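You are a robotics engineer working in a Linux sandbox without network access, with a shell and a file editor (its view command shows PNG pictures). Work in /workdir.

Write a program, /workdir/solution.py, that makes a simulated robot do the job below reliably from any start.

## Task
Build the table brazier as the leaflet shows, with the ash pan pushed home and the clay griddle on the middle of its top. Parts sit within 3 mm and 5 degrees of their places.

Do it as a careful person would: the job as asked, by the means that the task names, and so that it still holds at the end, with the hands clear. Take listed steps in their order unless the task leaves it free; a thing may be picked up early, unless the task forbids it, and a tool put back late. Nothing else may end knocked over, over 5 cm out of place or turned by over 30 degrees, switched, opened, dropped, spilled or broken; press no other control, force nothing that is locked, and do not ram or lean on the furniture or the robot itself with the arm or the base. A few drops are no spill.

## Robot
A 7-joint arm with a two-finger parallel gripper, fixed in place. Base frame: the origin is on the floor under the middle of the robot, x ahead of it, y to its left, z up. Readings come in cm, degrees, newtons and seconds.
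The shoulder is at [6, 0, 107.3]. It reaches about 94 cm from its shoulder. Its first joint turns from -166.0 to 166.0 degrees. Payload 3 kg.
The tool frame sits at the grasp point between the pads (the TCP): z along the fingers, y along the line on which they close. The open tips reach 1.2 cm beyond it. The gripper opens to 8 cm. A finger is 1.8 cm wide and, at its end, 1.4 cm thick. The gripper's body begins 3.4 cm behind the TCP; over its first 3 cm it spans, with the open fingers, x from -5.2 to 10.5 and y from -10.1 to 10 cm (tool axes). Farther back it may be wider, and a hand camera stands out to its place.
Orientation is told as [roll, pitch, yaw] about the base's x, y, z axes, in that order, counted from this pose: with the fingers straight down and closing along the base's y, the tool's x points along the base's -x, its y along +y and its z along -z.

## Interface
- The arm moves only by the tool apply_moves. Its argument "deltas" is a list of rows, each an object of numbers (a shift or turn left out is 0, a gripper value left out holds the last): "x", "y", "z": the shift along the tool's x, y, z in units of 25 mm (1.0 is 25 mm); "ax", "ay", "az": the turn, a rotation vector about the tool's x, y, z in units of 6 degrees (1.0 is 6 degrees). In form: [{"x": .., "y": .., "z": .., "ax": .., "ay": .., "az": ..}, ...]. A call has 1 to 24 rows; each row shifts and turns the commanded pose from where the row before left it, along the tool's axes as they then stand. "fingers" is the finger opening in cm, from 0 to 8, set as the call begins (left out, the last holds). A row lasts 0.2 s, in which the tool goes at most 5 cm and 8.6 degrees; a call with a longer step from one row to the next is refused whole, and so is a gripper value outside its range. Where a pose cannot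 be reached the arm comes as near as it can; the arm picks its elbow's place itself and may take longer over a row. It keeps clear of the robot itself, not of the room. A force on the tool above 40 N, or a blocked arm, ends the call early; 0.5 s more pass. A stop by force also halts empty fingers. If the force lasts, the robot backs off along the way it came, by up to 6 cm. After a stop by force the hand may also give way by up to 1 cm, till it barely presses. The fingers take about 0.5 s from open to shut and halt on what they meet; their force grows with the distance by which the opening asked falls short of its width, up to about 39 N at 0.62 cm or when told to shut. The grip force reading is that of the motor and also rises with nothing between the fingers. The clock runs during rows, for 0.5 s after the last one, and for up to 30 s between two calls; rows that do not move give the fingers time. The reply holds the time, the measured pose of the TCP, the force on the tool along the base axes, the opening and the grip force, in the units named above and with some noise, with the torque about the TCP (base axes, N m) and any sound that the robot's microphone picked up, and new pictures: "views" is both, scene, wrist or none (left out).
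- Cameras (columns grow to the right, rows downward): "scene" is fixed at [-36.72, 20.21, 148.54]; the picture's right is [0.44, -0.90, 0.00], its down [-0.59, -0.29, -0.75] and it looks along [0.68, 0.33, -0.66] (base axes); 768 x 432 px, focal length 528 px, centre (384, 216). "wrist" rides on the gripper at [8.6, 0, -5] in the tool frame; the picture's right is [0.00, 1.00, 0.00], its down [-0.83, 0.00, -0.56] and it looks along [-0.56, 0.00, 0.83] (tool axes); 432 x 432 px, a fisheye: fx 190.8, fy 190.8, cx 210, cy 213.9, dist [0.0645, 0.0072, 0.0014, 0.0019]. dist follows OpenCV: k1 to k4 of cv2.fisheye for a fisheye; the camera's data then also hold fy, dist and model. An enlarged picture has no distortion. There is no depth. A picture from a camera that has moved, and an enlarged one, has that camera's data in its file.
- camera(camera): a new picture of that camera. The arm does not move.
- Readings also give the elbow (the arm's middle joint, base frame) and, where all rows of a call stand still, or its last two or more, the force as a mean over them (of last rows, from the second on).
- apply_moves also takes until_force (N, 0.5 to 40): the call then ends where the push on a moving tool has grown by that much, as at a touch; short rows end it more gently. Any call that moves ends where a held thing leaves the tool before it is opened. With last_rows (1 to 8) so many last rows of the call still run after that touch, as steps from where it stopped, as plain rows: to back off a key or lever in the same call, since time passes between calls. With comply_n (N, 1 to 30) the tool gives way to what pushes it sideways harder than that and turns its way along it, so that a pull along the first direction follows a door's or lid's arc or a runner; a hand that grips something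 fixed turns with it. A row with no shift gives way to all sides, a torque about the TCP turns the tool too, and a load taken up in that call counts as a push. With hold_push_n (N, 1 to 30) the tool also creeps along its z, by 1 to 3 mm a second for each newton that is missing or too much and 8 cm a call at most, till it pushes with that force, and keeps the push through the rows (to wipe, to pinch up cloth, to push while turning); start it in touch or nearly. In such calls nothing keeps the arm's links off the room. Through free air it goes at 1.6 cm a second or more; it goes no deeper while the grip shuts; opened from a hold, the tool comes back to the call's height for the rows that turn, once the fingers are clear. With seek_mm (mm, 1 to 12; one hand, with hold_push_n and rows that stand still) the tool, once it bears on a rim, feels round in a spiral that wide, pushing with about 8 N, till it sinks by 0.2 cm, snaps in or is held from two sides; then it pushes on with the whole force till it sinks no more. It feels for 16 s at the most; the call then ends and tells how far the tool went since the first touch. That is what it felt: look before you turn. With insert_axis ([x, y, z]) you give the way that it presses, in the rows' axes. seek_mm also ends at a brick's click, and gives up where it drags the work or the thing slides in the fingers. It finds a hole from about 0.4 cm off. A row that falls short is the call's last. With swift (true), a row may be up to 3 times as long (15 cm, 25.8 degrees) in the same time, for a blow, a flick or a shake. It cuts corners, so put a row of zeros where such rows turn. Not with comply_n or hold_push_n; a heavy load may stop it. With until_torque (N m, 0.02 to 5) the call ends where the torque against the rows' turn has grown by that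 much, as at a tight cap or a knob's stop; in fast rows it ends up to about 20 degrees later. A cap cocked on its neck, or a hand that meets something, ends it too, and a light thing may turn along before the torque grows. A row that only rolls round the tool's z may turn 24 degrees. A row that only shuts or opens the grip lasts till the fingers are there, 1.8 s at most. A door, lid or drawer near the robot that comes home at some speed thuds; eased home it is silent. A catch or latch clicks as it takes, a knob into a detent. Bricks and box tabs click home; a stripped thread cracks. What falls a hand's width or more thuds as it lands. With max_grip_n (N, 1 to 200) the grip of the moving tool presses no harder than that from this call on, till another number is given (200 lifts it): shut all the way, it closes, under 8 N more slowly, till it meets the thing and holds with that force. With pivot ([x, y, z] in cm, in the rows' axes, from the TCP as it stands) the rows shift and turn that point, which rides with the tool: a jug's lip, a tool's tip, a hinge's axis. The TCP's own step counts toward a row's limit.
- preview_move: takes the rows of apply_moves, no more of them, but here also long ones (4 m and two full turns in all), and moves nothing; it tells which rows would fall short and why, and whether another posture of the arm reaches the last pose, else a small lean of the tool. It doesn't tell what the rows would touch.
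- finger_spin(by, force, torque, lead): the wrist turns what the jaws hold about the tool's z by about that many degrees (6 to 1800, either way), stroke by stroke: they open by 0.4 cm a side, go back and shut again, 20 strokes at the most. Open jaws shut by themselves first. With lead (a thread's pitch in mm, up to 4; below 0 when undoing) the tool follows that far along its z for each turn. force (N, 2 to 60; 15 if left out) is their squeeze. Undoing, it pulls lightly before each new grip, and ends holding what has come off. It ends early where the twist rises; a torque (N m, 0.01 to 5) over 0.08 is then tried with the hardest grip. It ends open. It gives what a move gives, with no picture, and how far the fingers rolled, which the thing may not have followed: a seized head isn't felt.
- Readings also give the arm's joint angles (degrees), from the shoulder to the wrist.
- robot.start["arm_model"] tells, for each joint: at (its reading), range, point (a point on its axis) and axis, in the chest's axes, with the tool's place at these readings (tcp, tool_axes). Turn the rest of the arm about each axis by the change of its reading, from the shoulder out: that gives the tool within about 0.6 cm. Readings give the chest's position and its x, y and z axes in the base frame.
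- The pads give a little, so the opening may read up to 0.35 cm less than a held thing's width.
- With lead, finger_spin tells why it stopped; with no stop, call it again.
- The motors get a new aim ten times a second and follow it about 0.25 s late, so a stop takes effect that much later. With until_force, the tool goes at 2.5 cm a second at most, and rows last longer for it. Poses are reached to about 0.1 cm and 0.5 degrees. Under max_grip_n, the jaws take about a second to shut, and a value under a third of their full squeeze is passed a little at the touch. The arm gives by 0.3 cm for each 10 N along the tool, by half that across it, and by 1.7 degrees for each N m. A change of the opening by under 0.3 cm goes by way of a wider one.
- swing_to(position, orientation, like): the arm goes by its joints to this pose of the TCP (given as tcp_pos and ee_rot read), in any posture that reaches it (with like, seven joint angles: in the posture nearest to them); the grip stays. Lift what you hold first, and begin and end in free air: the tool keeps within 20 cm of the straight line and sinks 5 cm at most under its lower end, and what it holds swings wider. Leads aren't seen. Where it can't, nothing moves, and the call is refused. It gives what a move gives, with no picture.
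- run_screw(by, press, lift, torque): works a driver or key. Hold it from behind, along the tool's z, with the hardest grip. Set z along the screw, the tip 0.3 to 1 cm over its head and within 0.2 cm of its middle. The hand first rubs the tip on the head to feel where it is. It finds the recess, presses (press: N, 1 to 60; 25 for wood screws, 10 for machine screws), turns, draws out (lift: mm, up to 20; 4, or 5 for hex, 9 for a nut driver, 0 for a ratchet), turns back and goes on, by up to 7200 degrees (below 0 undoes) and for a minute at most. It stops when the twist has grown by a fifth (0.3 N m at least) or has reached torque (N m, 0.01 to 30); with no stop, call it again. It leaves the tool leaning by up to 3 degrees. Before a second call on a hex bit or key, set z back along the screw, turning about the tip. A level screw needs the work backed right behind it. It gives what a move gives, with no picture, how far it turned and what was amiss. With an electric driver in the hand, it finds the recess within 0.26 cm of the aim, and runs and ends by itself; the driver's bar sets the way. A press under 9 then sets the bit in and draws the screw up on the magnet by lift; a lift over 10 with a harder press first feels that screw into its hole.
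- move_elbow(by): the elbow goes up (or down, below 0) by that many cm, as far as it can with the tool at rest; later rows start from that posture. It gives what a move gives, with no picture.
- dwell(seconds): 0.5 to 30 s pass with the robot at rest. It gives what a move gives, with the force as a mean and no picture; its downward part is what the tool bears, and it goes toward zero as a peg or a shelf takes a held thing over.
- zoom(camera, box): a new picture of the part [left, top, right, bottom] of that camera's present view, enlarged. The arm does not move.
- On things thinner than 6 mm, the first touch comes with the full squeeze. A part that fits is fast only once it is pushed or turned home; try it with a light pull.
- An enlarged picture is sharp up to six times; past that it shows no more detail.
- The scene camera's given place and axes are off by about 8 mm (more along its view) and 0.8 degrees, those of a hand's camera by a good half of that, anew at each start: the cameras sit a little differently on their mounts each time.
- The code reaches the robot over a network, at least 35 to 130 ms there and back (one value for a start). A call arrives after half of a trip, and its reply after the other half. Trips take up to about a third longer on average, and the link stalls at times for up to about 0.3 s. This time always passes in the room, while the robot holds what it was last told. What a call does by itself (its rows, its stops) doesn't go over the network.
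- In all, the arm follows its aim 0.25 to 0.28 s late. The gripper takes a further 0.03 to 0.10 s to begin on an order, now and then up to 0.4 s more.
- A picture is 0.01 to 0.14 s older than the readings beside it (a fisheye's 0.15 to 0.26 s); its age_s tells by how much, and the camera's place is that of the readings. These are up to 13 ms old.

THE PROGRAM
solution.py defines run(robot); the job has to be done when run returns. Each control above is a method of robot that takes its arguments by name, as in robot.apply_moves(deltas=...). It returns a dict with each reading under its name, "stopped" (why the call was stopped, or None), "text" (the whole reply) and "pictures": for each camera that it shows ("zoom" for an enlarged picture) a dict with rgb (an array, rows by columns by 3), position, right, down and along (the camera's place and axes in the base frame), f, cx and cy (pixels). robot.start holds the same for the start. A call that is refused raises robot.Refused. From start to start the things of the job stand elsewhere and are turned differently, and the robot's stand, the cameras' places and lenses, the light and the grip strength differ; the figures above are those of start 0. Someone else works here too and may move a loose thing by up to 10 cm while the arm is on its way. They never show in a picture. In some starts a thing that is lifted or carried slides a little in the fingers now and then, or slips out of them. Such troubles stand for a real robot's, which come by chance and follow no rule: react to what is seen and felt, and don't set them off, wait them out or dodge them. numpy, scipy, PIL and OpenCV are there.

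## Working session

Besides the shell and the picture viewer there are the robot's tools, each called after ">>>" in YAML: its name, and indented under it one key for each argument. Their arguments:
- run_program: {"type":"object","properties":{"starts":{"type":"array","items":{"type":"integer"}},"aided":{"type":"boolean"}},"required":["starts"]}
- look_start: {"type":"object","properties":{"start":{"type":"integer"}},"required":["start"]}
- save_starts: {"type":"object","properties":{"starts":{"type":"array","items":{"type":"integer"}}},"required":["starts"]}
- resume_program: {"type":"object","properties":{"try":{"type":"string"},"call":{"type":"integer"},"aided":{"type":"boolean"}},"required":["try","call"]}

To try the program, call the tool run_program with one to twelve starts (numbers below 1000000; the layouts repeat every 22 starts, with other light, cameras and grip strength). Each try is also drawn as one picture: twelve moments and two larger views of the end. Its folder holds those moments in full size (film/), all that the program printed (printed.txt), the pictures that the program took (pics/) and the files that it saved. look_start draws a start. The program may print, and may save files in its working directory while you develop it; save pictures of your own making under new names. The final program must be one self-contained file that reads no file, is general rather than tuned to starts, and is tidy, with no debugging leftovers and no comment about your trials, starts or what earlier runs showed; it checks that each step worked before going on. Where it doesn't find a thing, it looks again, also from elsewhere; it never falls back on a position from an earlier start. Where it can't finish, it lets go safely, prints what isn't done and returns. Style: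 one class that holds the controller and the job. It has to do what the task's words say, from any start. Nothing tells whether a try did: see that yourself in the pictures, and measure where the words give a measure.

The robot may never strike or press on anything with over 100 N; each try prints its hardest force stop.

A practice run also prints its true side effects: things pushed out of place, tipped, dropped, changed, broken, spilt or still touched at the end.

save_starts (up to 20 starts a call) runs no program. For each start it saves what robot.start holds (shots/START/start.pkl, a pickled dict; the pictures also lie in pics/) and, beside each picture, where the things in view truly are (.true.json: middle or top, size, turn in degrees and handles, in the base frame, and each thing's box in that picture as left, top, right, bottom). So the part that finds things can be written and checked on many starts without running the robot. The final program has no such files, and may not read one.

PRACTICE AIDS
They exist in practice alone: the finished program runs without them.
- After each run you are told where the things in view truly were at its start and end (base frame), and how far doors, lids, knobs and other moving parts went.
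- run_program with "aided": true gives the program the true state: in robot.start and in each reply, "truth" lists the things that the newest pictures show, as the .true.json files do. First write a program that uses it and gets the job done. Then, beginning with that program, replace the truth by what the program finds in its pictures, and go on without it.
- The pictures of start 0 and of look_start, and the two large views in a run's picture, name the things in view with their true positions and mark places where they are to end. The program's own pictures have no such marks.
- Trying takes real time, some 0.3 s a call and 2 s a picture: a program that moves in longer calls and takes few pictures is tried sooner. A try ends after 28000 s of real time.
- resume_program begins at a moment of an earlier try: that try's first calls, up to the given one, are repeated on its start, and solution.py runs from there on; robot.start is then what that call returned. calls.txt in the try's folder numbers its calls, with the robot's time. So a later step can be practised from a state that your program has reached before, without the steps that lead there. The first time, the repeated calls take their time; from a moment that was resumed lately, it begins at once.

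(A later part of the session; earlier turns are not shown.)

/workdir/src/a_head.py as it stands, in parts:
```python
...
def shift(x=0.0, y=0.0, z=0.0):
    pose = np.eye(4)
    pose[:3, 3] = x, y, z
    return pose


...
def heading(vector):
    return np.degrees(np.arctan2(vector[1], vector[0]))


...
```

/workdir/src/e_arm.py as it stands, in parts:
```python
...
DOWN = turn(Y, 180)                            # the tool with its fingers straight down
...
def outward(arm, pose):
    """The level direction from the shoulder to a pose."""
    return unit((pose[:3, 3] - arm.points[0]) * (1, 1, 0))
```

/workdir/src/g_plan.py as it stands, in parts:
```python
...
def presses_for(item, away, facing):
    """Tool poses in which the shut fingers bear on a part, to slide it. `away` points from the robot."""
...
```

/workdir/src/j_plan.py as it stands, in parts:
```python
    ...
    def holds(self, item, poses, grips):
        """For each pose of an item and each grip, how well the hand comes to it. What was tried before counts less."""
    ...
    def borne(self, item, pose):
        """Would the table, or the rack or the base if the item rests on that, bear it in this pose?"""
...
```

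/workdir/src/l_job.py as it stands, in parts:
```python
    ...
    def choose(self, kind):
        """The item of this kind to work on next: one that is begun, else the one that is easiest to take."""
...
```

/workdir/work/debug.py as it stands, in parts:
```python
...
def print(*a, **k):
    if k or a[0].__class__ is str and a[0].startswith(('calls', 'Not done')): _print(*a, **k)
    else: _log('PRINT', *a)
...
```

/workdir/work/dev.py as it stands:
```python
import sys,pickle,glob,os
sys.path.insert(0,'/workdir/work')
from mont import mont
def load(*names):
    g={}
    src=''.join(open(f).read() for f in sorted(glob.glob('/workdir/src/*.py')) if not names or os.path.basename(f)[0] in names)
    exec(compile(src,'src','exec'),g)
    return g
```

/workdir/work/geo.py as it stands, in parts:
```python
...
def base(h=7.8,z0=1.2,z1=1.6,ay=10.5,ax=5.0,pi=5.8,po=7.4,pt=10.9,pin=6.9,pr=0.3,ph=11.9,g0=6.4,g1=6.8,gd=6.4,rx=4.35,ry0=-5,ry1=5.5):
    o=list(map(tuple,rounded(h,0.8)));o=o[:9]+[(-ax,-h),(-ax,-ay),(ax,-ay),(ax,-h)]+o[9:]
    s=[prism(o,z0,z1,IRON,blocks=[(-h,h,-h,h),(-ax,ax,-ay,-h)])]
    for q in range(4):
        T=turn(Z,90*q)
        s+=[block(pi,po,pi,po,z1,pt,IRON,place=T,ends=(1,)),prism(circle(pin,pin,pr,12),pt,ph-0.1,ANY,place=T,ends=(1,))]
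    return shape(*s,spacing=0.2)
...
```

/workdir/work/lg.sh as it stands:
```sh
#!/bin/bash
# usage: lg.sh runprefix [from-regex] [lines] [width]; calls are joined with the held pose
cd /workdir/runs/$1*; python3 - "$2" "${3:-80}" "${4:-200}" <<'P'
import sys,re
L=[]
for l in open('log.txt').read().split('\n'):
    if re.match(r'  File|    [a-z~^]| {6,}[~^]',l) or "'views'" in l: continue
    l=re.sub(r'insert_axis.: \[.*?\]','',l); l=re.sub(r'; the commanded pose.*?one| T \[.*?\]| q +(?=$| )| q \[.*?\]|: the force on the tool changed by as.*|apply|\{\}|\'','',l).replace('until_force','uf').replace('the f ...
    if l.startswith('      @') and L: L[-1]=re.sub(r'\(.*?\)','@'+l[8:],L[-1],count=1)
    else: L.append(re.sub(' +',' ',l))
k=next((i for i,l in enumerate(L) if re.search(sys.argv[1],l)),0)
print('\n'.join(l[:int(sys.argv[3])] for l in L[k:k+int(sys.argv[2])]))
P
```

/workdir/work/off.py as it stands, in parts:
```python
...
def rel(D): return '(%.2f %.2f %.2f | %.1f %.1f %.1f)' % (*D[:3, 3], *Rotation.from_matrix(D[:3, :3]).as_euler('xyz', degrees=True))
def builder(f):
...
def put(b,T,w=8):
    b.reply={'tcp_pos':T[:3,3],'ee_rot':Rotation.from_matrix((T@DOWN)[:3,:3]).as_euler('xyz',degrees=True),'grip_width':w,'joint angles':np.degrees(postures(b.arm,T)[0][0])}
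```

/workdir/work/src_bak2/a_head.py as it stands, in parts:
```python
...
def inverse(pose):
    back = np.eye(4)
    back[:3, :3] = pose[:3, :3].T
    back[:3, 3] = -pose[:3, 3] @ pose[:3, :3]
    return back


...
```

```bash
cd /workdir/work; ./lg.sh 059_start500 'INSTALL grate' 22 160 | grep -vE 'BASE|PRINT'; cat > e31.py <<'P'
from off import *
b,_=builder('/workdir/runs/059_start500/state197.pkl'); put(b,b.base.pose@shift(0,0,25)@DOWN); B=inverse(b.base.pose)
it=b.choose('grate'); print(rel(B@it.pose), b.borne(it,it.pose))
pr=presses_for(it,outward(b.arm,it.pose),heading(b.base.pose[:3,0])); m=b.holds(it,[np.eye(4)],pr)[0]; print(len(pr),np.sort(m)[-5:])
P
ls ../runs/059_start500 | grep state | tr '\n' ' '; python3 e31.py; echo; ./lg.sh 059_start507 'SLIDE handle' 150 150 | grep -E 'SIGHT|SWEEP|TAKE|thud|REMEAS|fingers' | cut -c1-190
```

```text
INSTALL grate call 182 cpu 83
ROUND call 182
 #183 t368.2 12 (29.69 15.87 14.02 | 0.1 -20.0 -6.2) F [0.3, -0.7, -0.2] w 0.01 24.9 
REMEASURE grate True (33.97 15.67 0.09 | -0.0 0.0 157.1) change (-0.01 -0.10 -0.00 | 0.0 -0.0 0.0) d026_re_grate
SLIDE grate (34.42 15.67 4.48 | 0.0 -20.0 -0.0) [-2.8 -2.8 0. ] 
 #186 t376.1 3 {fingers: 0.0} (34.48 15.60 10.63 | 0.1 -20.2 -0.3) F [0.5, -0.2, -0.4] w 0.01 24.5
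REMEASURE grate True (33.96 15.66 0.09 | -0.0 0.0 157.1) change (-0.00 0.01 -0.00 | 0.0 -0.0 0.0) d027_re_grate
 #189 t380.4 7 {uf: 5} (34.53 15.55 4.99 | 0.0 -20.2 0.2) F [0.3, 0.3, -0.4] w 0.01 24.1 
 #190 t383.2 11 {uf: 4} (34.56 15.61 3.91 | 0.0 -20.2 0.2) F [-0.5, 0.0, -0.4] w 0.01 24.2 
RAISE in slide the fingers did not come to bear on the grate
 #191 t385.4 6 {uf: 10, fingers: 1.51} (34.57 15.62 7.91 | 0.0 -20.2 0.2) F [-0.6, 0.4, 0.1] w 1.49 0.0
ROUND call 191
 #192 t386.9 3 (29.68 15.94 14.03 | -0.1 -20.0 -6.1) F [0.8, -0.4, 0.5] w 1.49 0.1
REMEASURE grate True (36.56 23.79 0.09 | 0.0 0.0 156.7) change (0.77 -8.50 0.01 | 0.0 0.0 -0.3) d028_re_grate
 #195 t393.0 9 (34.26 20.14 14.03 | 0.1 -20.5 55.7) F [-0.7, -0.3, 0.4] w 1.49 0.1 
REMEASURE grate True (36.60 23.80 0.08 | 0.0 0.0 156.6) change (-0.03 -0.03 -0.01 | 0.0 0.0 -0.2) d029_re_grate
RAISE in advance the hand cannot get at the grate
 #198 t408.5 6 {uf: 10, fingers: 2.99} (34.18 20.16 17.95 | 0.2 -20.4 55.5) F [-0.3, 0.7, -1.1] w 3.01 0.1
ROUND call 198
 #199 t409.9 3 (34.19 20.15 13.98 | -0.1 -19.8 55.7) F [0.3, 0.1, 0.1] w 3.01 0.1
state107.pkl state111.pkl state143.pkl state146.pkl state171.pkl state179.pkl state182.pkl state191.pkl state198.pkl state20.pkl state202.pkl state206.pkl state210.pkl state47.pkl state50.pkl state75.pkl state78.pkl 
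 #78 t176.8 24 {fingers: 0.0} (12.43 11.87 10.77 | -0.1 0.9 151.5) F [0.6, 0.8, 0.1] w 0.01 17.0 
 #79 t178.6 6 {fingers: 0.0} (12.10 11.96 9.82 | -0.1 -0.0 -164.6) F [0.3, -0.1, 0.0] w 0.01 17.3
REMEASURE handle wall True (18.49 9.05 2.50 | 105.1 0.1 -115.3) change (0.02 0.06 0.02 | 0.4 0.1 -0.5) d013_re_handle_wall
REMEASURE handle wall True (22.01 8.41 2.45 | 104.7 -0.5 -114.5) change (-0.18 0.04 0.35 | -0.4 0.9 0.3) d014_re_handle_wall
TAKE handle wall (-0.00 1.70 7.08 | -0.0 60.0 90.0) open 6.800000000000001 scoop 46 short 0.0
 #91 t204.9 4 {fingers: 6.8} (16.05 11.22 8.57 | -0.5 1.0 -24.9) F [0.2, 0.1, -0.7] w 6.78 0.1
REMEASURE handle wall True (22.02 8.39 2.45 | 104.5 -0.2 -114.4) change (0.01 -0.01 -0.01 | -0.2 0.1 -0.3) d015_re_handle_wall
 #96 t211.4 4 {fingers: 0.0} (15.86 11.02 2.60 | -0.0 1.4 -24.3) F [-0.41, -0.03, 0.05] w 5.22 24.0
SIGHT handle wall base (-0.00 0.00 0.00 | 0.0 0.0 -0.0) item (18.28 10.21 2.83 | 29.9 -0.3 -114.3) from grip (-0.16 -0.01 0.23 | -0.1 -0.0 -0.0) [0.79
SIGHT handle wall base (0.03 0.05 -0.01 | 0.0 -0.0 0.1) item (-7.12 -0.06 11.99 | 20.0 0.7 90.1) from grip (-0.10 -0.02 0.65 | -0.3 -6.6 -0.7) [0.74/1
SWEEP False (-6.29 -0.00 10.89 | 13.1 -0.2 89.9)
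SIGHT handle wall base (-0.06 -0.05 -0.00 | 0.0 0.0 0.4) item (-7.03 -0.01 11.75 | 19.9 -0.5 89.8) from grip (0.00 0.08 0.63 | 0.2 -13.5 -0.5) [0.61/1
SWEEP False (-6.42 0.10 10.98 | 13.0 -0.5 90.1)
SIGHT handle wall base (-0.03 -0.02 -0.01 | 0.0 -0.0 0.1) item (-6.92 0.01 11.73 | 18.2 -0.5 90.2) from grip (0.06 0.09 0.65 | 0.3 -18.6 -0.5) [0.71/1
SWEEP False (-6.12 -0.02 10.98 | 12.9 0.0 90.1)
SIGHT handle wall base (-0.00 0.03 -0.01 | 0.0 0.0 -0.1) item (-6.86 0.08 11.82 | 19.9 -0.0 90.2) from grip (0.11 0.07 0.69 | 0.4 -25.5 -0.5) [0.72/15
SWEEP False (-6.38 0.27 10.98 | 13.0 -0.1 89.9)
SIGHT handle wall base (0.02 -0.03 -0.01 | -0.0 -0.0 0.0) item (-7.08 0.25 11.85 | 18.8 0.1 90.0) from grip (0.15 0.05 0.73 | 0.4 -31.3 -0.5) [0.72/15
SWEEP False (-6.24 -0.21 10.87 | 12.6 0.1 89.8)
SIGHT handle wall base (0.01 0.06 -0.01 | -0.0 -0.0 -0.3) item (-7.18 -0.25 11.80 | 20.5 0.4 89.9) from grip (0.17 -0.00 0.81 | 0.1 -39.0 -0.8) [0.72/
SWEEP False (-6.49 0.01 10.96 | 13.0 -0.0 90.0)
SIGHT handle wall base (0.00 0.03 -0.00 | 0.0 -0.0 -0.1) item (-7.01 -0.04 11.84 | 17.2 0.2 89.9) from grip (0.21 -0.02 0.82 | -0.1 -43.2 -0.9) [0.64/
 #186 t371.1 3 {fingers: 6.8} (-9.09 0.10 9.79 | -174.5 76.8 5.5) F [0.16, -0.18, -0.53] w 6.8 0.0
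REMEASURE griddle True (-20.51 -6.55 0.11 | -0.0 0.0 19.5) change (-0.10 0.02 -0.00 | 0.0 -0.0 -1.1) d024_re_griddle
REMEASURE handle wall True (-6.72 0.06 2.05 | -0.3 -0.3 90.2) change (0.02 0.06 0.25 | -0.9 0.1 0.0) d026_re_handle_wall
REMEASURE draught wall True (17.75 -12.65 0.92 | 0.3 0.0 -2.6) change (-0.02 0.08 0.00 | -0.1 0.0 0.1) d027_re_draught_wall
TAKE draught wall (0.00 -0.00 6.65 | 0.0 -0.0 180.0) open 1.3 scoop 0 short 0.0
 #200 t420.9 19 {fingers: 1.3} (17.61 -12.67 13.44 | -0.1 0.2 177.4) F [1.0, 0.1, 0.4] w 1.31 0.1 
REMEASURE draught wall True (17.74 -12.66 0.92 | 0.3 0.0 -2.6) change (-0.01 -0.01 0.00 | -0.0 -0.0 -0.0) d028_re_draught_wall
 #205 t427.6 4 {fingers: 0.0} (17.60 -12.61 7.50 | 0.0 0.1 177.6) F [0.03, -0.43, 0.13] w 0.25 23.6
SIGHT draught wall base (-0.03 0.08 0.00 | 0.0 -0.0 0.1) item (0.10 -6.64 12.03 | -0.1 0.1 -0.4) from grip (0.14 -0.00 -0.09 | 0.0 0.0 0.0) [0.82/128,
SWEEP True (-0.01 -6.72 10.70 | 0.5 -0.1 0.0)
 #224 t462.2 3 {fingers: 1.3} (-0.17 -6.78 8.50 | -0.2 0.0 179.9) F [0.1, 0.07, -0.18] w 1.35 0.1Traceback (most recent call last):
  File "/workdir/work/e31.py", line 2, in <module>
    b,_=builder('/workdir/runs/059_start500/state197.pkl'); put(b,b.base.pose@shift(0,0,25)@DOWN); B=inverse(b.base.pose)
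        ~~~~~~~^^^^^^^^^^^^^^^^^^^^^^^^^^^^^^^^^^^^^^^^^^^
  File "/workdir/work/off.py", line 7, in builder
    d=pickle.load(open(glob.glob(f)[0],'rb')); views,st=d if isinstance(d,tuple) else ([],d)
                       ~~~~~~~~~~~~^^^
IndexError: list index out of range
```

```bash
cd /workdir/work; for r in 059_start503 059_start504 051_start411; do echo == $r; ./lg.sh $r 'INSTALL grate' 90 175 | grep -B7 'RAISE' | grep -vE 'BASE|PRINT|RAISE|REMEAS'; grep 'TAKE grate' ../runs/$r/log.txt; done
```

```text
== 059_start503
 #202 t430.1 3 {uf: 6} (34.40 13.55 5.27 | 0.1 -0.2 137.8) F [-0.1, -0.5, 0.8] w 3.02 0.0
 #203 t432.1 7 {uf: 5} (34.57 13.51 2.73 | 0.1 -0.2 138.3) F [0.0, 0.3, 0.7] w 3.02 0.0 
 #204 t433.8 4 {fingers: 0.0} (34.57 13.52 2.76 | 0.1 -0.2 138.2) F [-0.52, 0.19, 0.33] w 0.95 44.8
 #205 t435.8 7 {uf: 15} @(34.43 13.58 3.14 | 0.1 -0.0 138.3) F [-0.2, 0.2, -3.1] w 0.95 45.0 
 #206 t437.1 3 (34.57 13.48 5.77 | 0.1 -0.2 138.3) F [0.28, -0.12, -3.49] w 0.95 45.5
SIGHT grate base (0.00 0.00 0.00 | 0.0 0.0 -0.0) item (34.41 13.59 3.06 | 0.0 0.0 138.2) from grip (-0.15 -0.03 0.04 | 0.0 0.1 0.2) [0.84/383] d031_sight_grate
 #208 t440.7 22 (29.73 14.28 17.01 | -0.5 -0.0 144.0) F [-0.2, 0.9, 1.0] w 0.01 34.7 STOP 9: the held thing left the tool 
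TAKE grate (-0.00 0.00 2.65 | 0.0 -0.0 0.0) open 2.96 scoop 0 short 0.0
TAKE grate (0.00 -0.00 2.65 | 0.0 -0.0 180.0) open 2.96 scoop 0 short 0.0
== 059_start504
 #230 t513.8 3 {uf: 6} (34.36 19.21 5.23 | 0.1 -0.1 -89.6) F [0.5, 0.7, 0.7] w 2.95 0.1
 #231 t515.8 7 {uf: 5} (34.35 19.45 2.77 | 0.1 -0.1 -89.6) F [0.0, 0.4, 0.3] w 2.95 0.0 
 #232 t517.4 4 {fingers: 0.0} (34.35 19.47 2.76 | 0.1 0.0 -89.6) F [-0.03, -0.37, 0.13] w 0.99 31.7
 #233 t519.4 7 {uf: 15} @(34.28 19.39 3.00 | -0.1 0.1 90.3) F [-0.1, 0.0, -3.4] w 0.99 32.0 
 #234 t520.6 3 (34.36 19.51 5.65 | 0.1 -0.1 -89.6) F [0.17, -0.24, -3.48] w 0.99 31.9
SIGHT grate base (0.00 0.00 0.00 | 0.0 0.0 0.0) item (34.27 19.37 2.96 | -0.1 0.1 90.5) from grip (-0.17 -0.03 0.05 | -0.0 -0.2 -0.2) [0.84/378] d037_sight_grate
 #236 t525.8 24 (29.24 20.05 21.43 | -0.1 -0.0 -120.4) F [-0.7, 0.9, 0.5] w 0.01 24.9 STOP 14: the held thing left the tool heard: thud
--
TAKE grate (0.00 0.00 2.65 | 0.0 -0.0 -90.0) open 4.6 scoop 0 short 0.0
 #246 t560.4 10 {fingers: 4.6} (33.29 19.96 8.82 | 0.1 0.0 -6.4) F [-0.4, -0.8, 0.8] w 4.59 0.0 
 #249 t563.8 3 {uf: 6} (33.48 19.90 5.20 | -0.0 -0.1 -6.9) F [-0.5, -0.7, 0.9] w 4.59 0.1
 #250 t565.9 7 {uf: 5} (33.27 20.02 2.87 | -0.0 0.0 -6.9) F [0.9, -0.2, -0.2] w 4.59 0.1 
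 #251 t567.5 4 {fingers: 0.0} (33.27 20.03 2.86 | -0.0 0.0 -6.9) F [-0.41, -0.18, 0.44] w 2.8 32.1
 #252 t569.5 7 {uf: 15} (33.33 20.02 5.78 | -0.0 -0.1 -6.9) F [-0.4, 0.3, -0.7] w 0.0 25.3 
TAKE grate (0.00 -0.00 2.65 | 0.0 -0.0 180.0) open 2.96 scoop 0 short 0.0
TAKE grate (0.00 0.00 2.65 | 0.0 -0.0 -90.0) open 4.6 scoop 0 short 0.0
TAKE grate (0.00 0.03 2.72 | 0.0 5.0 90.0) open 4.6 scoop 0 short 0.0
== 051_start411
TAKE grate (0.03 -0.00 2.72 | 0.0 -5.0 180.0) open 2.96 scoop 0 short 0.0
 #219 t446.1 17 {fingers: 2.96} (31.90 14.22 8.84 | 0.0 -5.0 118.7) F [0.4, 0.2, -0.2] w 2.99 0.0 
 #222 t449.7 3 {uf: 6} (32.05 14.22 5.21 | 0.0 -5.0 118.6) F [1.2, 0.3, 0.7] w 2.99 0.1
 #223 t451.7 7 {uf: 5} (31.81 14.38 2.90 | 0.1 -5.0 118.7) F [0.2, 0.5, 0.2] w 2.99 0.1 
 #224 t453.3 4 {fingers: 0.0} (31.81 14.37 2.90 | 0.1 -5.0 118.7) F [0.32, -0.54, 0.38] w 1.01 26.8
 #225 t455.3 7 {uf: 15} (31.82 14.41 5.92 | 0.1 -5.0 118.7) F [-0.8, 1.1, 0.0] w 0.0 21.6 
TAKE grate (0.03 -0.00 2.72 | 0.0 -5.0 180.0) open 2.96 scoop 0 short 0.0
TAKE grate (0.00 0.03 2.72 | 0.0 5.0 90.0) open 4.6 scoop 0 short 0.0
```

```bash
cd /workdir; wc -l src/*; ls; ls tries 2>/dev/null | tail -15
```

```text
    76 src/a_head.py
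    69 src/b_shape.py
   119 src/c_parts.py
   316 src/d_vision.py
   111 src/e_arm.py
   273 src/f_find.py
   259 src/g_plan.py
   178 src/h_move.py
   229 src/i_look.py
   116 src/j_plan.py
   218 src/k_handle.py
   112 src/l_job.py
  2076 total
pics
runs
shots
solution.py
src
start0
work
```

```bash
cd /workdir; cat src/a_head* src/c_parts* src/g_plan*
```

```text
"""Builds the table brazier.

Every part is found by fitting its shape to the hand camera's pictures, once on the
table and once more in the fingers, and is then brought home under force control.
Lengths are in cm, angles in degrees, poses are 4 x 4 matrices in the robot's frame.
"""
from itertools import compress, product
from types import SimpleNamespace as Record

import cv2
import numpy as np
from numpy.linalg import inv as inverse
from scipy import ndimage
from scipy.spatial import KDTree
from scipy.spatial.transform import Rotation

X, Y, Z = np.eye(3)


# ---------------------------------------------------------------- poses

def shift(x=0.0, y=0.0, z=0.0):
    pose = np.eye(4)
    pose[:3, 3] = x, y, z
    return pose


def turn(axis, degrees):
    pose = np.eye(4)
    pose[:3, :3] = cv2.Rodrigues(np.radians(degrees) * np.asarray(axis, float))[0]
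    return pose


def nudge(step):
    """The pose of a shift (cm) and a rotation vector (radians)."""
    pose = shift(*step[:3])
    pose[:3, :3] = cv2.Rodrigues(np.array(step[3:], float))[0]
    return pose


def carry(pose, points):
    return np.asarray(points, float) @ pose[:3, :3].T + pose[:3, 3]


def rotation_vector(matrix):
    return Rotation.from_matrix(matrix[:3, :3]).as_rotvec()


def gap(a, b):
    """Distance and angle between two poses."""
    between = inverse(a) @ b
    return np.linalg.norm(between[:3, 3]), np.degrees(np.linalg.norm(rotation_vector(between)))


def aside(a, b):
    """How far the one pose is from lying straight above the other; a turn counts at 6 cm from its axis."""
    return np.linalg.norm(a[:2, 3] - b[:2, 3]) + gap(a, b)[1] / 10


def heading(vector):
    return np.degrees(np.arctan2(vector[1], vector[0]))


def slant(vector):
    """Angle between a unit vector and straight up."""
    return np.degrees(np.arccos(np.clip(vector[2], -1, 1)))


def wrap(degrees):
    return (degrees + 180) % 360 - 180


def unit(vector):
    return vector / np.maximum(np.linalg.norm(vector, axis=-1, keepdims=True), 1e-9)


# ---------------------------------------------------------------- the kit

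FLOOR, POST_TOP, PIN_TOP = 1.8, 10.9, 11.9     # heights on the base, from the table
GROOVE = 6.6                                   # from the base's middle to a wall's plane
WALL_HEIGHT, LEDGE = 9.0, 3.8                  # from a wall's lower edge
SHEET = 0.12                                   # half a wall's thickness
HANDLE_OUT, HANDLE_UP = 1.7, 6.8
RACK_FLOOR, RACK_TOP, RACK_SLOTS = 0.8, 2.2, (-6.0, -2.75, 0.45, 5.05)
RACK_GAPS = (-4.38, -1.15)                     # the narrow ones between its slots
FRAME_HEIGHT = 2.1
WALL_WEIGHT = 2.3                              # newtons, of the heaviest
UPRIGHT = turn(X, 90)
QUARTERS = [turn(Z, angle) for angle in (0, 90, 180, 270)]


def fourfold(corner):
    return [tuple(carry(quarter, (*point, 0))[:2]) for quarter in QUARTERS for point in corner]


def rounded_square(half, radius):
    return fourfold(circle(half - radius, half - radius, radius, 8)[:3])


def base_shape():
    """Origin on the table amid the posts; the apron points along -y."""
    plate = rounded_square(7.8, 0.8)
    plate[9:9] = [(-5, -7.8), (-5, -10.5), (5, -10.5), (5, -7.8)]
    solids = [prism(plate, 1.2, FLOOR - 0.02, IRON, blocks=[(-7.8, 7.8, -7.8, 7.8), (-5, 5, -10.5, -7.8)])]
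    for quarter in QUARTERS:
        solids += [block(5.8, 7.39, 5.8, 7.39, FLOOR, POST_TOP - 0.01, IRON, place=quarter, ends=(1,)),
                   prism(circle(6.95, 6.95, 0.3, 12), POST_TOP, PIN_TOP - 0.12, ANY, place=quarter, ends=(1,))]
    return shape(*solids)


def wall_shape(tint, notch=False, handle=False):
    """Origin amid the lower edge, z up, y towards the outside. Bare steel mirrors, so its top edge shines."""
    plate = [(6, 0), (6.3, 0.6), (6.3, WALL_HEIGHT), (-6.3, WALL_HEIGHT), (-6.3, 0.6), (-6, 0)]
    blocks = None
    if notch:
        plate += [(-4.3, 0), (-4.3, 3), (4.3, 3), (4.3, 0)]
        blocks = [(-6.3, 6.3, 3, WALL_HEIGHT), (-6.3, -4.3, 0, 3), (4.3, 6.3, 0, 3)]
    solids = [prism(plate, -SHEET, SHEET, tint, place=UPRIGHT, blocks=blocks)]
    if tint == ANY:
        solids.append(block(-6.3, 6.3, -SHEET, SHEET, WALL_HEIGHT + 0.002, WALL_HEIGHT + 0.004, SHINE))
    if handle:
        rod = circle(0, 0, 0.17, 12)
        solids += [block(-4, 4, -1.5, -0.1, LEDGE - 0.25, LEDGE, tint),
                   prism(rod, -2.1, 2.1, METAL, place=shift(0, HANDLE_OUT, HANDLE_UP) @ turn(Y, 90), ends=())]
        solids += [prism(rod, 0.1, 1.3, METAL, place=shift(x, 0, HANDLE_UP) @ turn(X, -90), ends=())
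                   for x in (-2.5, 2.5)]
    return shape(*solids)


def cornered(wall):
    """A wall with the short edges across its corners: all that tells how it sits when it is seen edge on."""
    def across(z, faces, shade):
        edges = [[(side * 6.3, y, z), (side * 6.3, y + 0.01, z), *(unit(np.array(pair, float)) * (side, 1, 1))]
                 for side in (1, -1) for y in np.linspace(-0.03, 0.02, 8) for pair in faces]
        return Record(edges=np.array(edges), tint=shade, boxes=[(4 * Z, 4 * Z)])
    corners = shape(across(WALL_HEIGHT, [(X, Z), (X, -Z)], ANY), across(0.6, [(5 * X + Z, 2 * X - Z)], wall.tints[0]))
    return joined(wall, corners, np.eye(4))


def pan_shape():
    """Origin under the middle of the front plate's back; the tray lies along +y."""
    return shape(block(-3.98, 3.98, 0, 12.03, 0, 2.32, METAL), block(-4.8, 4.8, -0.22, 0, 0, 3.4, RED),
                 block(-0.65, 0.65, -2.72, -0.22, 0.5, 2.48, BROWN))


def grate_shape():
    """The fin stands along x."""
    slots = [rectangle(x - 0.4, x + 0.4, y, y + 4.2) for x in np.arange(-3, 4) * 1.5 for y in (-5, 0.8)]
    return shape(prism(fourfold([(6.3, 5.65), (5.65, 5.65), (5.65, 6.3)]), 0, 0.4, IRON, holes=slots),
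                 block(-1.3, 1.3, -0.48, 0.48, 0.4, 3, IRON, ends=(1,)), spacing=0.4)


def frame_shape():
    holes = [rounded_square(5.2, 0.3)] + [circle(x, y, 0.4, 12) for x, y in fourfold([(6.95, 6.95)])]
    bands = [(-7.8, 7.8, 5.2, 7.8), (-7.8, 7.8, -7.8, -5.2), (5.2, 7.8, -5.2, 5.2), (-7.8, -5.2, -5.2, 5.2)]
    return shape(prism(rounded_square(7.8, 0.5), 0, 0.3, RED, holes=holes, blocks=bands),
                 *[block(5.32, 7.68, -0.28, 0.28, 0.3, FRAME_HEIGHT - 0.03, RED, place=quarter, ends=(1,))
                   for quarter in QUARTERS])


def griddle_shape():
    """The lugs stand on the x axis."""
    dish = [(-x, x, -y, y) for x, y in ((8.0, 2.1), (7.1, 4.2), (5.8, 5.8), (4.2, 7.1), (2.1, 8.0))]
    rim = prism(circle(0, 0, 8.3, 90), 1.25, 1.28, CLAY, blocks=dish)
    rim.boxes.append(((-5.2, -5.2, 0), (5.2, 5.2, 1.2)))
    return shape(rim, *[block(7.25, 8.1, -1.5, 1.5, 1.3, 2.95, CLAY, place=half, ends=(1,)) for half in QUARTERS[::2]])


def rack_shape():
    ribs = [block(-7.46, 7.46, y + side - 0.28, y + side + 0.28, RACK_FLOOR, RACK_TOP, ANY, ends=(1,))
            for y in RACK_SLOTS for side in (-0.48, 0.48)]
    return shape(block(-7.5, 7.5, -8, 8, 0, RACK_FLOOR, ANY), *ribs, spacing=0.6)


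def leaflet_shape():
    """Origin amid the lower edge; the board lies in the x-y plane and faces +z."""
    return shape(block(-21, 21, 0, 30, -0.3, 0, PAPER), spacing=1.0)


def table_shape():
    """Origin on the front edge, which alone is drawn; y points inwards."""
    front = Record(edges=np.array([[(-45, 0, 0), (45, 0, 0), -Y, Z]], float), tint=ANY, boxes=[((-99, 0, -75), (99, 199, 0))])
    return shape(front, spacing=1.0)


SHAPES = {"base": base_shape(), "pierced wall": wall_shape(ANY), "handle wall": wall_shape(BLUE, handle=True),
          "draught wall": wall_shape(RED, notch=True), "ash pan": pan_shape(), "grate": grate_shape(),
          "pot frame": frame_shape(), "griddle": griddle_shape(), "rack": rack_shape(),
          "leaflet": leaflet_shape(), "table": table_shape()}
FALLEN = {**SHAPES, "pierced wall": wall_shape(METAL)}
HOLES = np.array([(1.4 * column, 0, z) for z in (5.5, 7.0) for column in range(-3, 4)])
VENTS = shape(*[prism(circle(x, z, 0.28, 8)[::-1], -SHEET, SHEET, ANY, place=UPRIGHT) for x, _, z in HOLES])
LEAFLET = shift(3, 20.3, 0.45) @ turn(X, 60.6)      # where it leans, seen from the base




# ---------------------------------------------------------------- grips and places

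PAD = 0.3                                      # from the TCP to the middle of the pads
SWING = 30                                     # the hand's angle to the normal of a wall that hangs by its handle
PAN_SHORT = 5.5                                # how far from home the pan is put down, to be pushed
LEANS = [(sign * tilt, 0) for tilt in (5, 10, 20, 30, 45) for sign in (1, -1)] + [(0, 0), (0, -15), (0, 15)]
SCOOPS = ((0, 1.4), (0, 2.6), (15, 3), (30, 5))      # angle and opening
WALL_PLACES = {side: turn(Z, angle) @ shift(0, GROOVE, FLOOR)
               for side, angle in (("back", 0), ("left", 90), ("front", 180), ("right", -90))}
PLACES = {"pierced wall": WALL_PLACES["back"], "draught wall": WALL_PLACES["front"],
          "ash pan": shift(0, -GROOVE - 0.1, FLOOR), "grate": shift(z=FLOOR + LEDGE),
          "pot frame": shift(z=POST_TOP), "griddle": shift(z=POST_TOP + FRAME_HEIGHT)}
STEPS = [("pierced wall", WALL_PLACES["back"]), ("handle wall", WALL_PLACES["right"]),
         ("handle wall", WALL_PLACES["left"])] + list(PLACES.items())[1:]
ENTRIES = {"pierced wall": POST_TOP - FLOOR, "draught wall": POST_TOP - FLOOR, "handle wall": POST_TOP - FLOOR,
           "grate": POST_TOP - FLOOR - LEDGE, "pot frame": PIN_TOP - POST_TOP, "griddle": 0.0}
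SYMMETRY = {"pierced wall": QUARTERS[::2], "draught wall": QUARTERS[::2], "handle wall": QUARTERS[:1],
            "ash pan": QUARTERS[:1], "grate": QUARTERS[::2], "pot frame": QUARTERS, "griddle": QUARTERS[::2]}


def pinch(x, y, floor, yaw, tilt, width, spare, cost=0.0, frame=np.eye(4)):
    """A grip whose finger tips end just above `floor`. At yaw 0 it closes along the part's y.

    The open hand comes to `pose`, from above or for the last `run_in` cm along its fingers. It then feels
    `feel` cm deeper, or goes through the poses of `scoop`, and shuts. Lifted, it holds the part in `carried`.
    The part hangs by `hang` on its way, and is let go `short` cm above its place.
    """
    lean = np.radians(abs(tilt))
    height = floor + (TIP - PAD) * np.cos(lean) + 0.9 * np.sin(lean)
    pose = frame @ shift(x, y, height) @ turn(Z, yaw) @ DOWN @ turn(Y, tilt) @ shift(z=-PAD)
    play = (0.4, 0.06, 0.3, 0.15, 4, 0.3) if width < 0.5 else (0.4, 0.15, 0.4, 3, 6, 1.5)
    return Record(pose=pose, carried=pose, run_in=0, feel=0, scoop=[], rise=[], hang=np.eye(4), short=0, width=width,
                  opening=width + spare, release=width + spare, cost=cost + abs(tilt) / 60, play=play)


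def approach(grip, pose):
    """The tool poses by which the open hand comes to its grip on a part that has this pose."""
    goal = pose @ grip.pose
    near = goal @ shift(z=-grip.run_in) if grip.run_in else shift(z=2.5) @ goal
    return [shift(z=3.5) @ near, near, goal]


def roomy(grips, item):
    """Those of the grips in which the hand's body keeps clear of the part itself."""
    return [grip for grip in grips if clearance(blocks_at(grip.carried, HAND), blocks_at(np.eye(4), item.part.boxes)) > 0.3]


def by_the_handle(item, yaw, tilt, steep, back):
    """A grip on the ends of a lying wall's handle.

    Lifted, the wall swings down till it meets the finger tips. Lest it pry itself out there, the hand turns
    along with it till it is this steep, drawing back for room. Upright, its weight would turn it again, so it
    is kept hanging aslant until the grooves hold its lower edge.
    """
    def swung(degrees):
        return shift(0, 0.85, HANDLE_UP) @ turn(X, -degrees) @ shift(0, -0.85, -HANDLE_UP)

    def risen(share):
        sunk = lowest(blocks_of([item])) - lowest(blocks_at(item.pose @ swung(share * whole), item.part.boxes))
        offset = sunk * Z + share * back * (np.cross(item.pose[:3, 0], Z) + 0.4 * Z)
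        return shift(*offset @ item.pose[:3, :3]) @ swung(max(share * whole - swing, 0)) @ grip.pose

    grip = pinch(0, 0, 0, yaw, 0, 5.4, 1.4, (abs(tilt - 16) + 2 * (60 - steep) + back) / 50)
    tips = shift(0, SHEET + 0.17 + 0.9 * abs(np.sin(np.radians(tilt))), HANDLE_UP - 0.1)
    grip.pose = tips @ turn(X, -90 - tilt) @ turn(Z, yaw) @ DOWN @ shift(z=-TIP)
    whole = max(steep - 90 + slant(item.pose[:3, 2]), 0)
    swing = min(SWING + tilt, whole)
    grip.carried, grip.hang = swung(-swing) @ grip.pose, turn(X, 13)
    grip.rise = [risen(share) for share in np.linspace(0, 1, 8)[1:]]
    return grip


def scooping(grip, edge, span, upper, angle, opening):
    """The grip, made by putting one open finger under an edge and raising the wall by this angle about the far one."""
    def raised(degrees):
        return edge @ shift(z=-span) @ turn(X, -upper * degrees) @ shift(z=span) @ inverse(edge)

    last = raised(angle) @ grip.carried
    rises = np.linspace(0, max(angle - np.degrees(np.arcsin((opening / 2 - SHEET) / span)), 0), 4)
    track = np.array([carry(raised(rise), edge[:3, 3]) for rise in rises])
    scoop = [shift(*point - track[-1]) @ last for point in track] if angle else []
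    start = shift(*-0.4 * upper * raised(angle)[:3, 1]) @ scoop[0] if angle else last
    return Record(**{**vars(grip), "pose": start, "scoop": scoop, "run_in": 2.4, "opening": opening,
                     "cost": grip.cost + angle / 120 + 0.3 * (opening < 2)})


def by_the_rim(item):
    """Grips on the top and side edges of a fallen wall. Held by its side, it slides the last way down its grooves."""
    edges = [(shift(x, 0, WALL_HEIGHT), WALL_HEIGHT, (0, 25, -25), abs(x) / 12) for x in (0, 2.4, -2.4, 4.7, -4.7)]
    edges += [(shift(6.3 * side, 0, z) @ turn(Y, 90 * side), 12.6, (0, 25, -25, 50, -50), 0.6 + (8 - z) / 4)
              for side in (1, -1) for z in (7.8, 6, 4)]
    grips = []
    for edge, span, tilts, cost in edges:
        for grip in roomy([pinch(0, 0, -1.85, yaw, tilt, 0.2, 1.1, cost, edge) for yaw in (0, 180) for tilt in tilts], item):
            if span > WALL_HEIGHT:
                grip.short = PIN_TOP + 0.4 - FLOOR - lowest(blocks_at(grip.carried, hand_boxes(1.3)[len(HAND):]))
            hinged = lies(item) and abs((item.pose @ edge)[2, 0]) < 0.4
            grips += [scooping(grip, edge, span, np.sign(item.pose[2, 1]), angle, opening) for angle, opening in SCOOPS
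                      if grip.short < 7.6 and (hinged or not angle)]
    return grips


def by_the_notch(item):
    """Grips from the notch to the top edge of a draught wall, for when it lies level. It is let go above the apron."""
    square = shift(z=6) @ turn(X, -90 * np.sign(item.pose[2, 1]))
    centre = item.pose @ square
    level = shift(*carry(centre, np.outer((3, -3), Y)).min(0) * Z + centre[:3, 3] * (1, 1, 0)) @ turn(Z, heading(centre[:3, 0]))
    grips = [pinch(x, 0, 0.6, yaw, 0, 6.0, 1.4, abs(x) / 8, square) for x in (0, 2.5, -2.5) for yaw in (0, 180)]
    return [Record(**{**vars(grip), "pose": inverse(item.pose) @ level @ inverse(square) @ grip.pose, "feel": 1.1, "short": 4.5})
            for grip in grips]


def by_the_ledge(item):
    """Grips on the ledge of a wall that lies on its handle."""
    ledge = shift(z=LEDGE - SHEET) @ UPRIGHT
    return roomy([pinch(x, 0, 0.35, yaw, tilt, 0.2, 2.0, abs(x) / 8, ledge)
                  for x in (0, 2, -2) for yaw in (0, 180) for tilt in (0, 25, -25)], item)


def grips_for(item):
    """The ways to hold a part as it rests."""
    if item.kind.endswith("wall"):
        grips = by_the_rim(item) if item.fallen else []
        if item.kind == "handle wall" and lies(item) and item.pose[2, 1] > 0.5:
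            grips += [by_the_handle(item, yaw, tilt, steep, back) for yaw in (90, -90) for tilt in range(-32, 33, 8)
                      for steep, back in ((60, 0), (60, 2.5), (42, 0))]
        elif item.kind == "draught wall" and lies_flat(item):
            grips += by_the_notch(item)
        elif not item.fallen:
            depths = (1.85,) if item.kind == "handle wall" else (3.5, 2.5, 1.7)
            grips += roomy([pinch(0, 0, WALL_HEIGHT - depth, yaw, tilt, 0.2, 1.1, (3.5 - depth) / 2)
                            for depth in depths for yaw in (0, 180) for tilt in range(-30, 31, 10)], item)
        return grips
    if item.kind == "ash pan":
        return [pinch(0, -1.6, 0.45, yaw, tilt, 1.3, 2.0) for yaw in (90, -90) for tilt in range(-42, 43, 7)]
    if item.kind == "grate":
        return [pinch(0, 0, 1.5, yaw, tilt, 2.6 if yaw % 180 else 0.96, 2.0, 0.2 * (yaw % 180 > 0))
                for yaw in (0, 90, 180, 270) for tilt in (0, -5, 5, -15, 15, -25, 25, -35, 35, -45, 45)]
    if item.kind == "pot frame":
        return [pinch(6.5, 0, 0.5, yaw, tilt, 2.36, 1.8, frame=quarter)
                for quarter in QUARTERS for yaw in (90, -90) for tilt in (-15, 0, 15)]
    return [pinch(7.68, 0, 1.45, yaw, tilt, 0.85, 1.8, frame=half)
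            for half in QUARTERS[::2] for yaw in (90, -90) for tilt in (-15, 0, 15)]


def lifts_for(item):
    """The ways to hold a part that is to be put down again and taken anew."""
    if item.kind.endswith("wall"):
        return by_the_ledge(item) if item.kind == "handle wall" and item.pose[2, 1] < -0.5 else []
    return grips_for(item)


def presses_for(item, away, facing):
    """Tool poses in which the shut fingers bear on a part, to slide it. `away` points from the robot."""
    if item.kind == "handle wall" and item.pose[2, 1] > 0:
        spots = [(carry(item.pose, (0, HANDLE_OUT, HANDLE_UP)) + 0.2 * Z, None)]
        spots += [(carry(item.pose, (x, SHEET, z)), item.pose[:3, 1]) for x, z in ((0, 4.2), (-3.6, 4.8), (3.6, 4.8))]
    elif item.kind == "grate":
        spots = [(carry(item.pose, 3 * Z), None), (carry(item.pose, 0.4 * Z) - 4.8 * away, Z)]
    else:
        up = np.sign(item.pose[2, 1])
        spots = [(carry(item.pose, (x, up * SHEET, z)), up * item.pose[:3, 1]) for x, z in ((0, 5.3), (-2.5, 5.3), (2.5, 5.3))]
    corners = np.array([(x, y, TIP) for x in (-0.9, 0.9) for y in (-1.4, 1.4)])
    presses = []
    for (number, (spot, normal)), yaw, (tilt, roll) in product(enumerate(spots), range(0, 360, 15), LEANS):
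        pose = turn(Z, facing + yaw) @ DOWN @ turn(Y, tilt) @ turn(X, roll)
        tips = carry(pose, corners)
        depth = tips @ (Z if normal is None else normal)
        pose[:3, 3] = spot - tips[depth < depth.min() + 0.05].mean(0)
        if clearance(blocks_at(shift(z=0.5) @ pose, hand_boxes(0)), blocks_of([item])) > 0.3:
            presses.append(bearing(pose, 0.3 * min(number, 1) + (abs(tilt) + 2 * abs(roll)) / 90))
    return presses


def bearing(pose, cost, way=None):
    """A pose of the shut fingers to slide a part from: on it, or beside it if they are to push it this way."""
    return Record(pose=pose, way=way, run_in=0, feel=0, scoop=[], rise=[], opening=0, cost=cost)


def shoves_for(item, way):
    """Tool poses from which the shut fingers push a leaning wall lengthwise."""
    points, shoves = points_of(item), []
    for drop, yaw, lean in product((0.6, 1.2, 1.8, 2.6, 3.4), (0, 90, 180, 270), (0, 20, 40)):
        band = points[np.abs(points[:, 2] - points[:, 2].max() + drop) < 0.3]
        for spot, off in product(band[np.argsort(band @ way)[:1]], (0, 0.5, -0.5)):
            pose = turn(Z, heading(way)) @ turn(Y, -lean) @ turn(Z, yaw) @ DOWN
            pose[:3, 3] = spot + off * np.cross(Z, way) + (TIP - 0.9) * Z
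            blocks = lambda back: blocks_at(shift(*-back * way) @ pose, hand_boxes(0))
            back = next((back for back in np.arange(0.8, 4, 0.2) if clearance(blocks(back), blocks_of([item])) > 0.5), None)
            if back and clearance(blocks(back - 1.2)[len(HAND):], blocks_of([item])) < -0.2:
                shoves.append(bearing(shift(*-back * way) @ pose, abs(drop - 2.6) / 6 + lean / 90 + abs(off) / 2, way))
    return shoves


def pushes():
    """Tool poses, seen from the ash pan, in which the shut fingers' edge bears on the end of its knob."""
    return [shift(0, -2.72, 1.7) @ turn(X, lean) @ turn(Z, 90 * side) @ DOWN @ shift(0.9 * side, 0, -TIP)
            for lean in range(25, 61, 5) for side in (1, -1)]


def trials(kind):
    """Shifts to try one by one where a part bears on a rim instead of going in."""
    if kind.endswith("wall"):
        return [shift(x, y) for x, y in ((0, 0.05), (0, 0.2), (0, 0.1), (0.25, 0.2), (-0.25, 0.2), (0, 0.38), (0, -0.1),
                                         (0.45, 0.2), (-0.45, 0.2), (0, 0.2))]
    rings = [shift(x, y) for radius in (0.13, 0.27) for x, y in circle(0, 0, radius, 6)]
    return [np.eye(4)] * 2 + rings


def way_home(kind, goal, short=0):
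    """The poses through which a part comes to its place, or this far above it, from a start in free air."""
    if kind == "ash pan":
        return [goal @ shift(0, -y, 0.3) for y in (12.8, 9, PAN_SHORT)]
    return [shift(z=max(z * (ENTRIES[kind] + 1.2), short)) @ goal for z in (1, 0.5, 0)]


def between(start, goal, length, angle):
    """Even steps from one pose to another, none longer than these."""
    distance, turned = gap(start, goal)
    count = int(max(distance / length, turned / angle)) + 1
    step = inverse(start) @ goal
    whole = np.r_[step[:3, 3], rotation_vector(step)]
    return [start @ nudge(whole * (n + 1) / count) for n in range(count)]


def steadied(poses):
    """The poses, turned so that their lean changes evenly from the first one's to the last one's."""
    axes = np.cross(unit(np.linspace(poses[0][2, :3], poses[-1][2, :3], len(poses))), [pose[2, :3] for pose in poses])
    return [pose @ turn(unit(axis), np.degrees(np.arcsin(np.linalg.norm(axis)))) for pose, axis in zip(poses, axes)]


def lengths(poses):
    """How far along a chain each of its poses lies."""
    return np.r_[0, np.cumsum([distance for distance, _ in map(gap, poses, poses[1:])])]


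def paced(poses, length, angle):
    """Steps of an even size along a chain of poses, with a soft start and end."""
    sizes = [max(distance / length, turned / angle, 1e-6) for distance, turned in map(gap, poses, poses[1:])]
    marks = np.r_[0, np.cumsum(sizes)]
    speeds = np.ones(int(marks[-1]) + 2)
    speeds[[0, -1]] = 0.5
    steps = []
    for mark in np.cumsum(speeds) / speeds.sum() * marks[-1]:
        n = min(np.searchsorted(marks, mark, side="right") - 1, len(sizes) - 1)
        step = inverse(poses[n]) @ poses[n + 1]
        steps.append(poses[n] @ nudge(np.r_[step[:3, 3], rotation_vector(step)] * (mark - marks[n]) / sizes[n]))
    return steps


def blocks_of(things):
    return np.concatenate([blocks_at(item.pose, item.part.boxes) for item in things] + [np.zeros((0, 5, 3))])


def footprint(things):
    """The outline round all these things: the part of the table that is known to be there."""
    return cv2.convexHull(np.concatenate([points_of(item)[:, :2] for item in things]).astype(np.float32))
```

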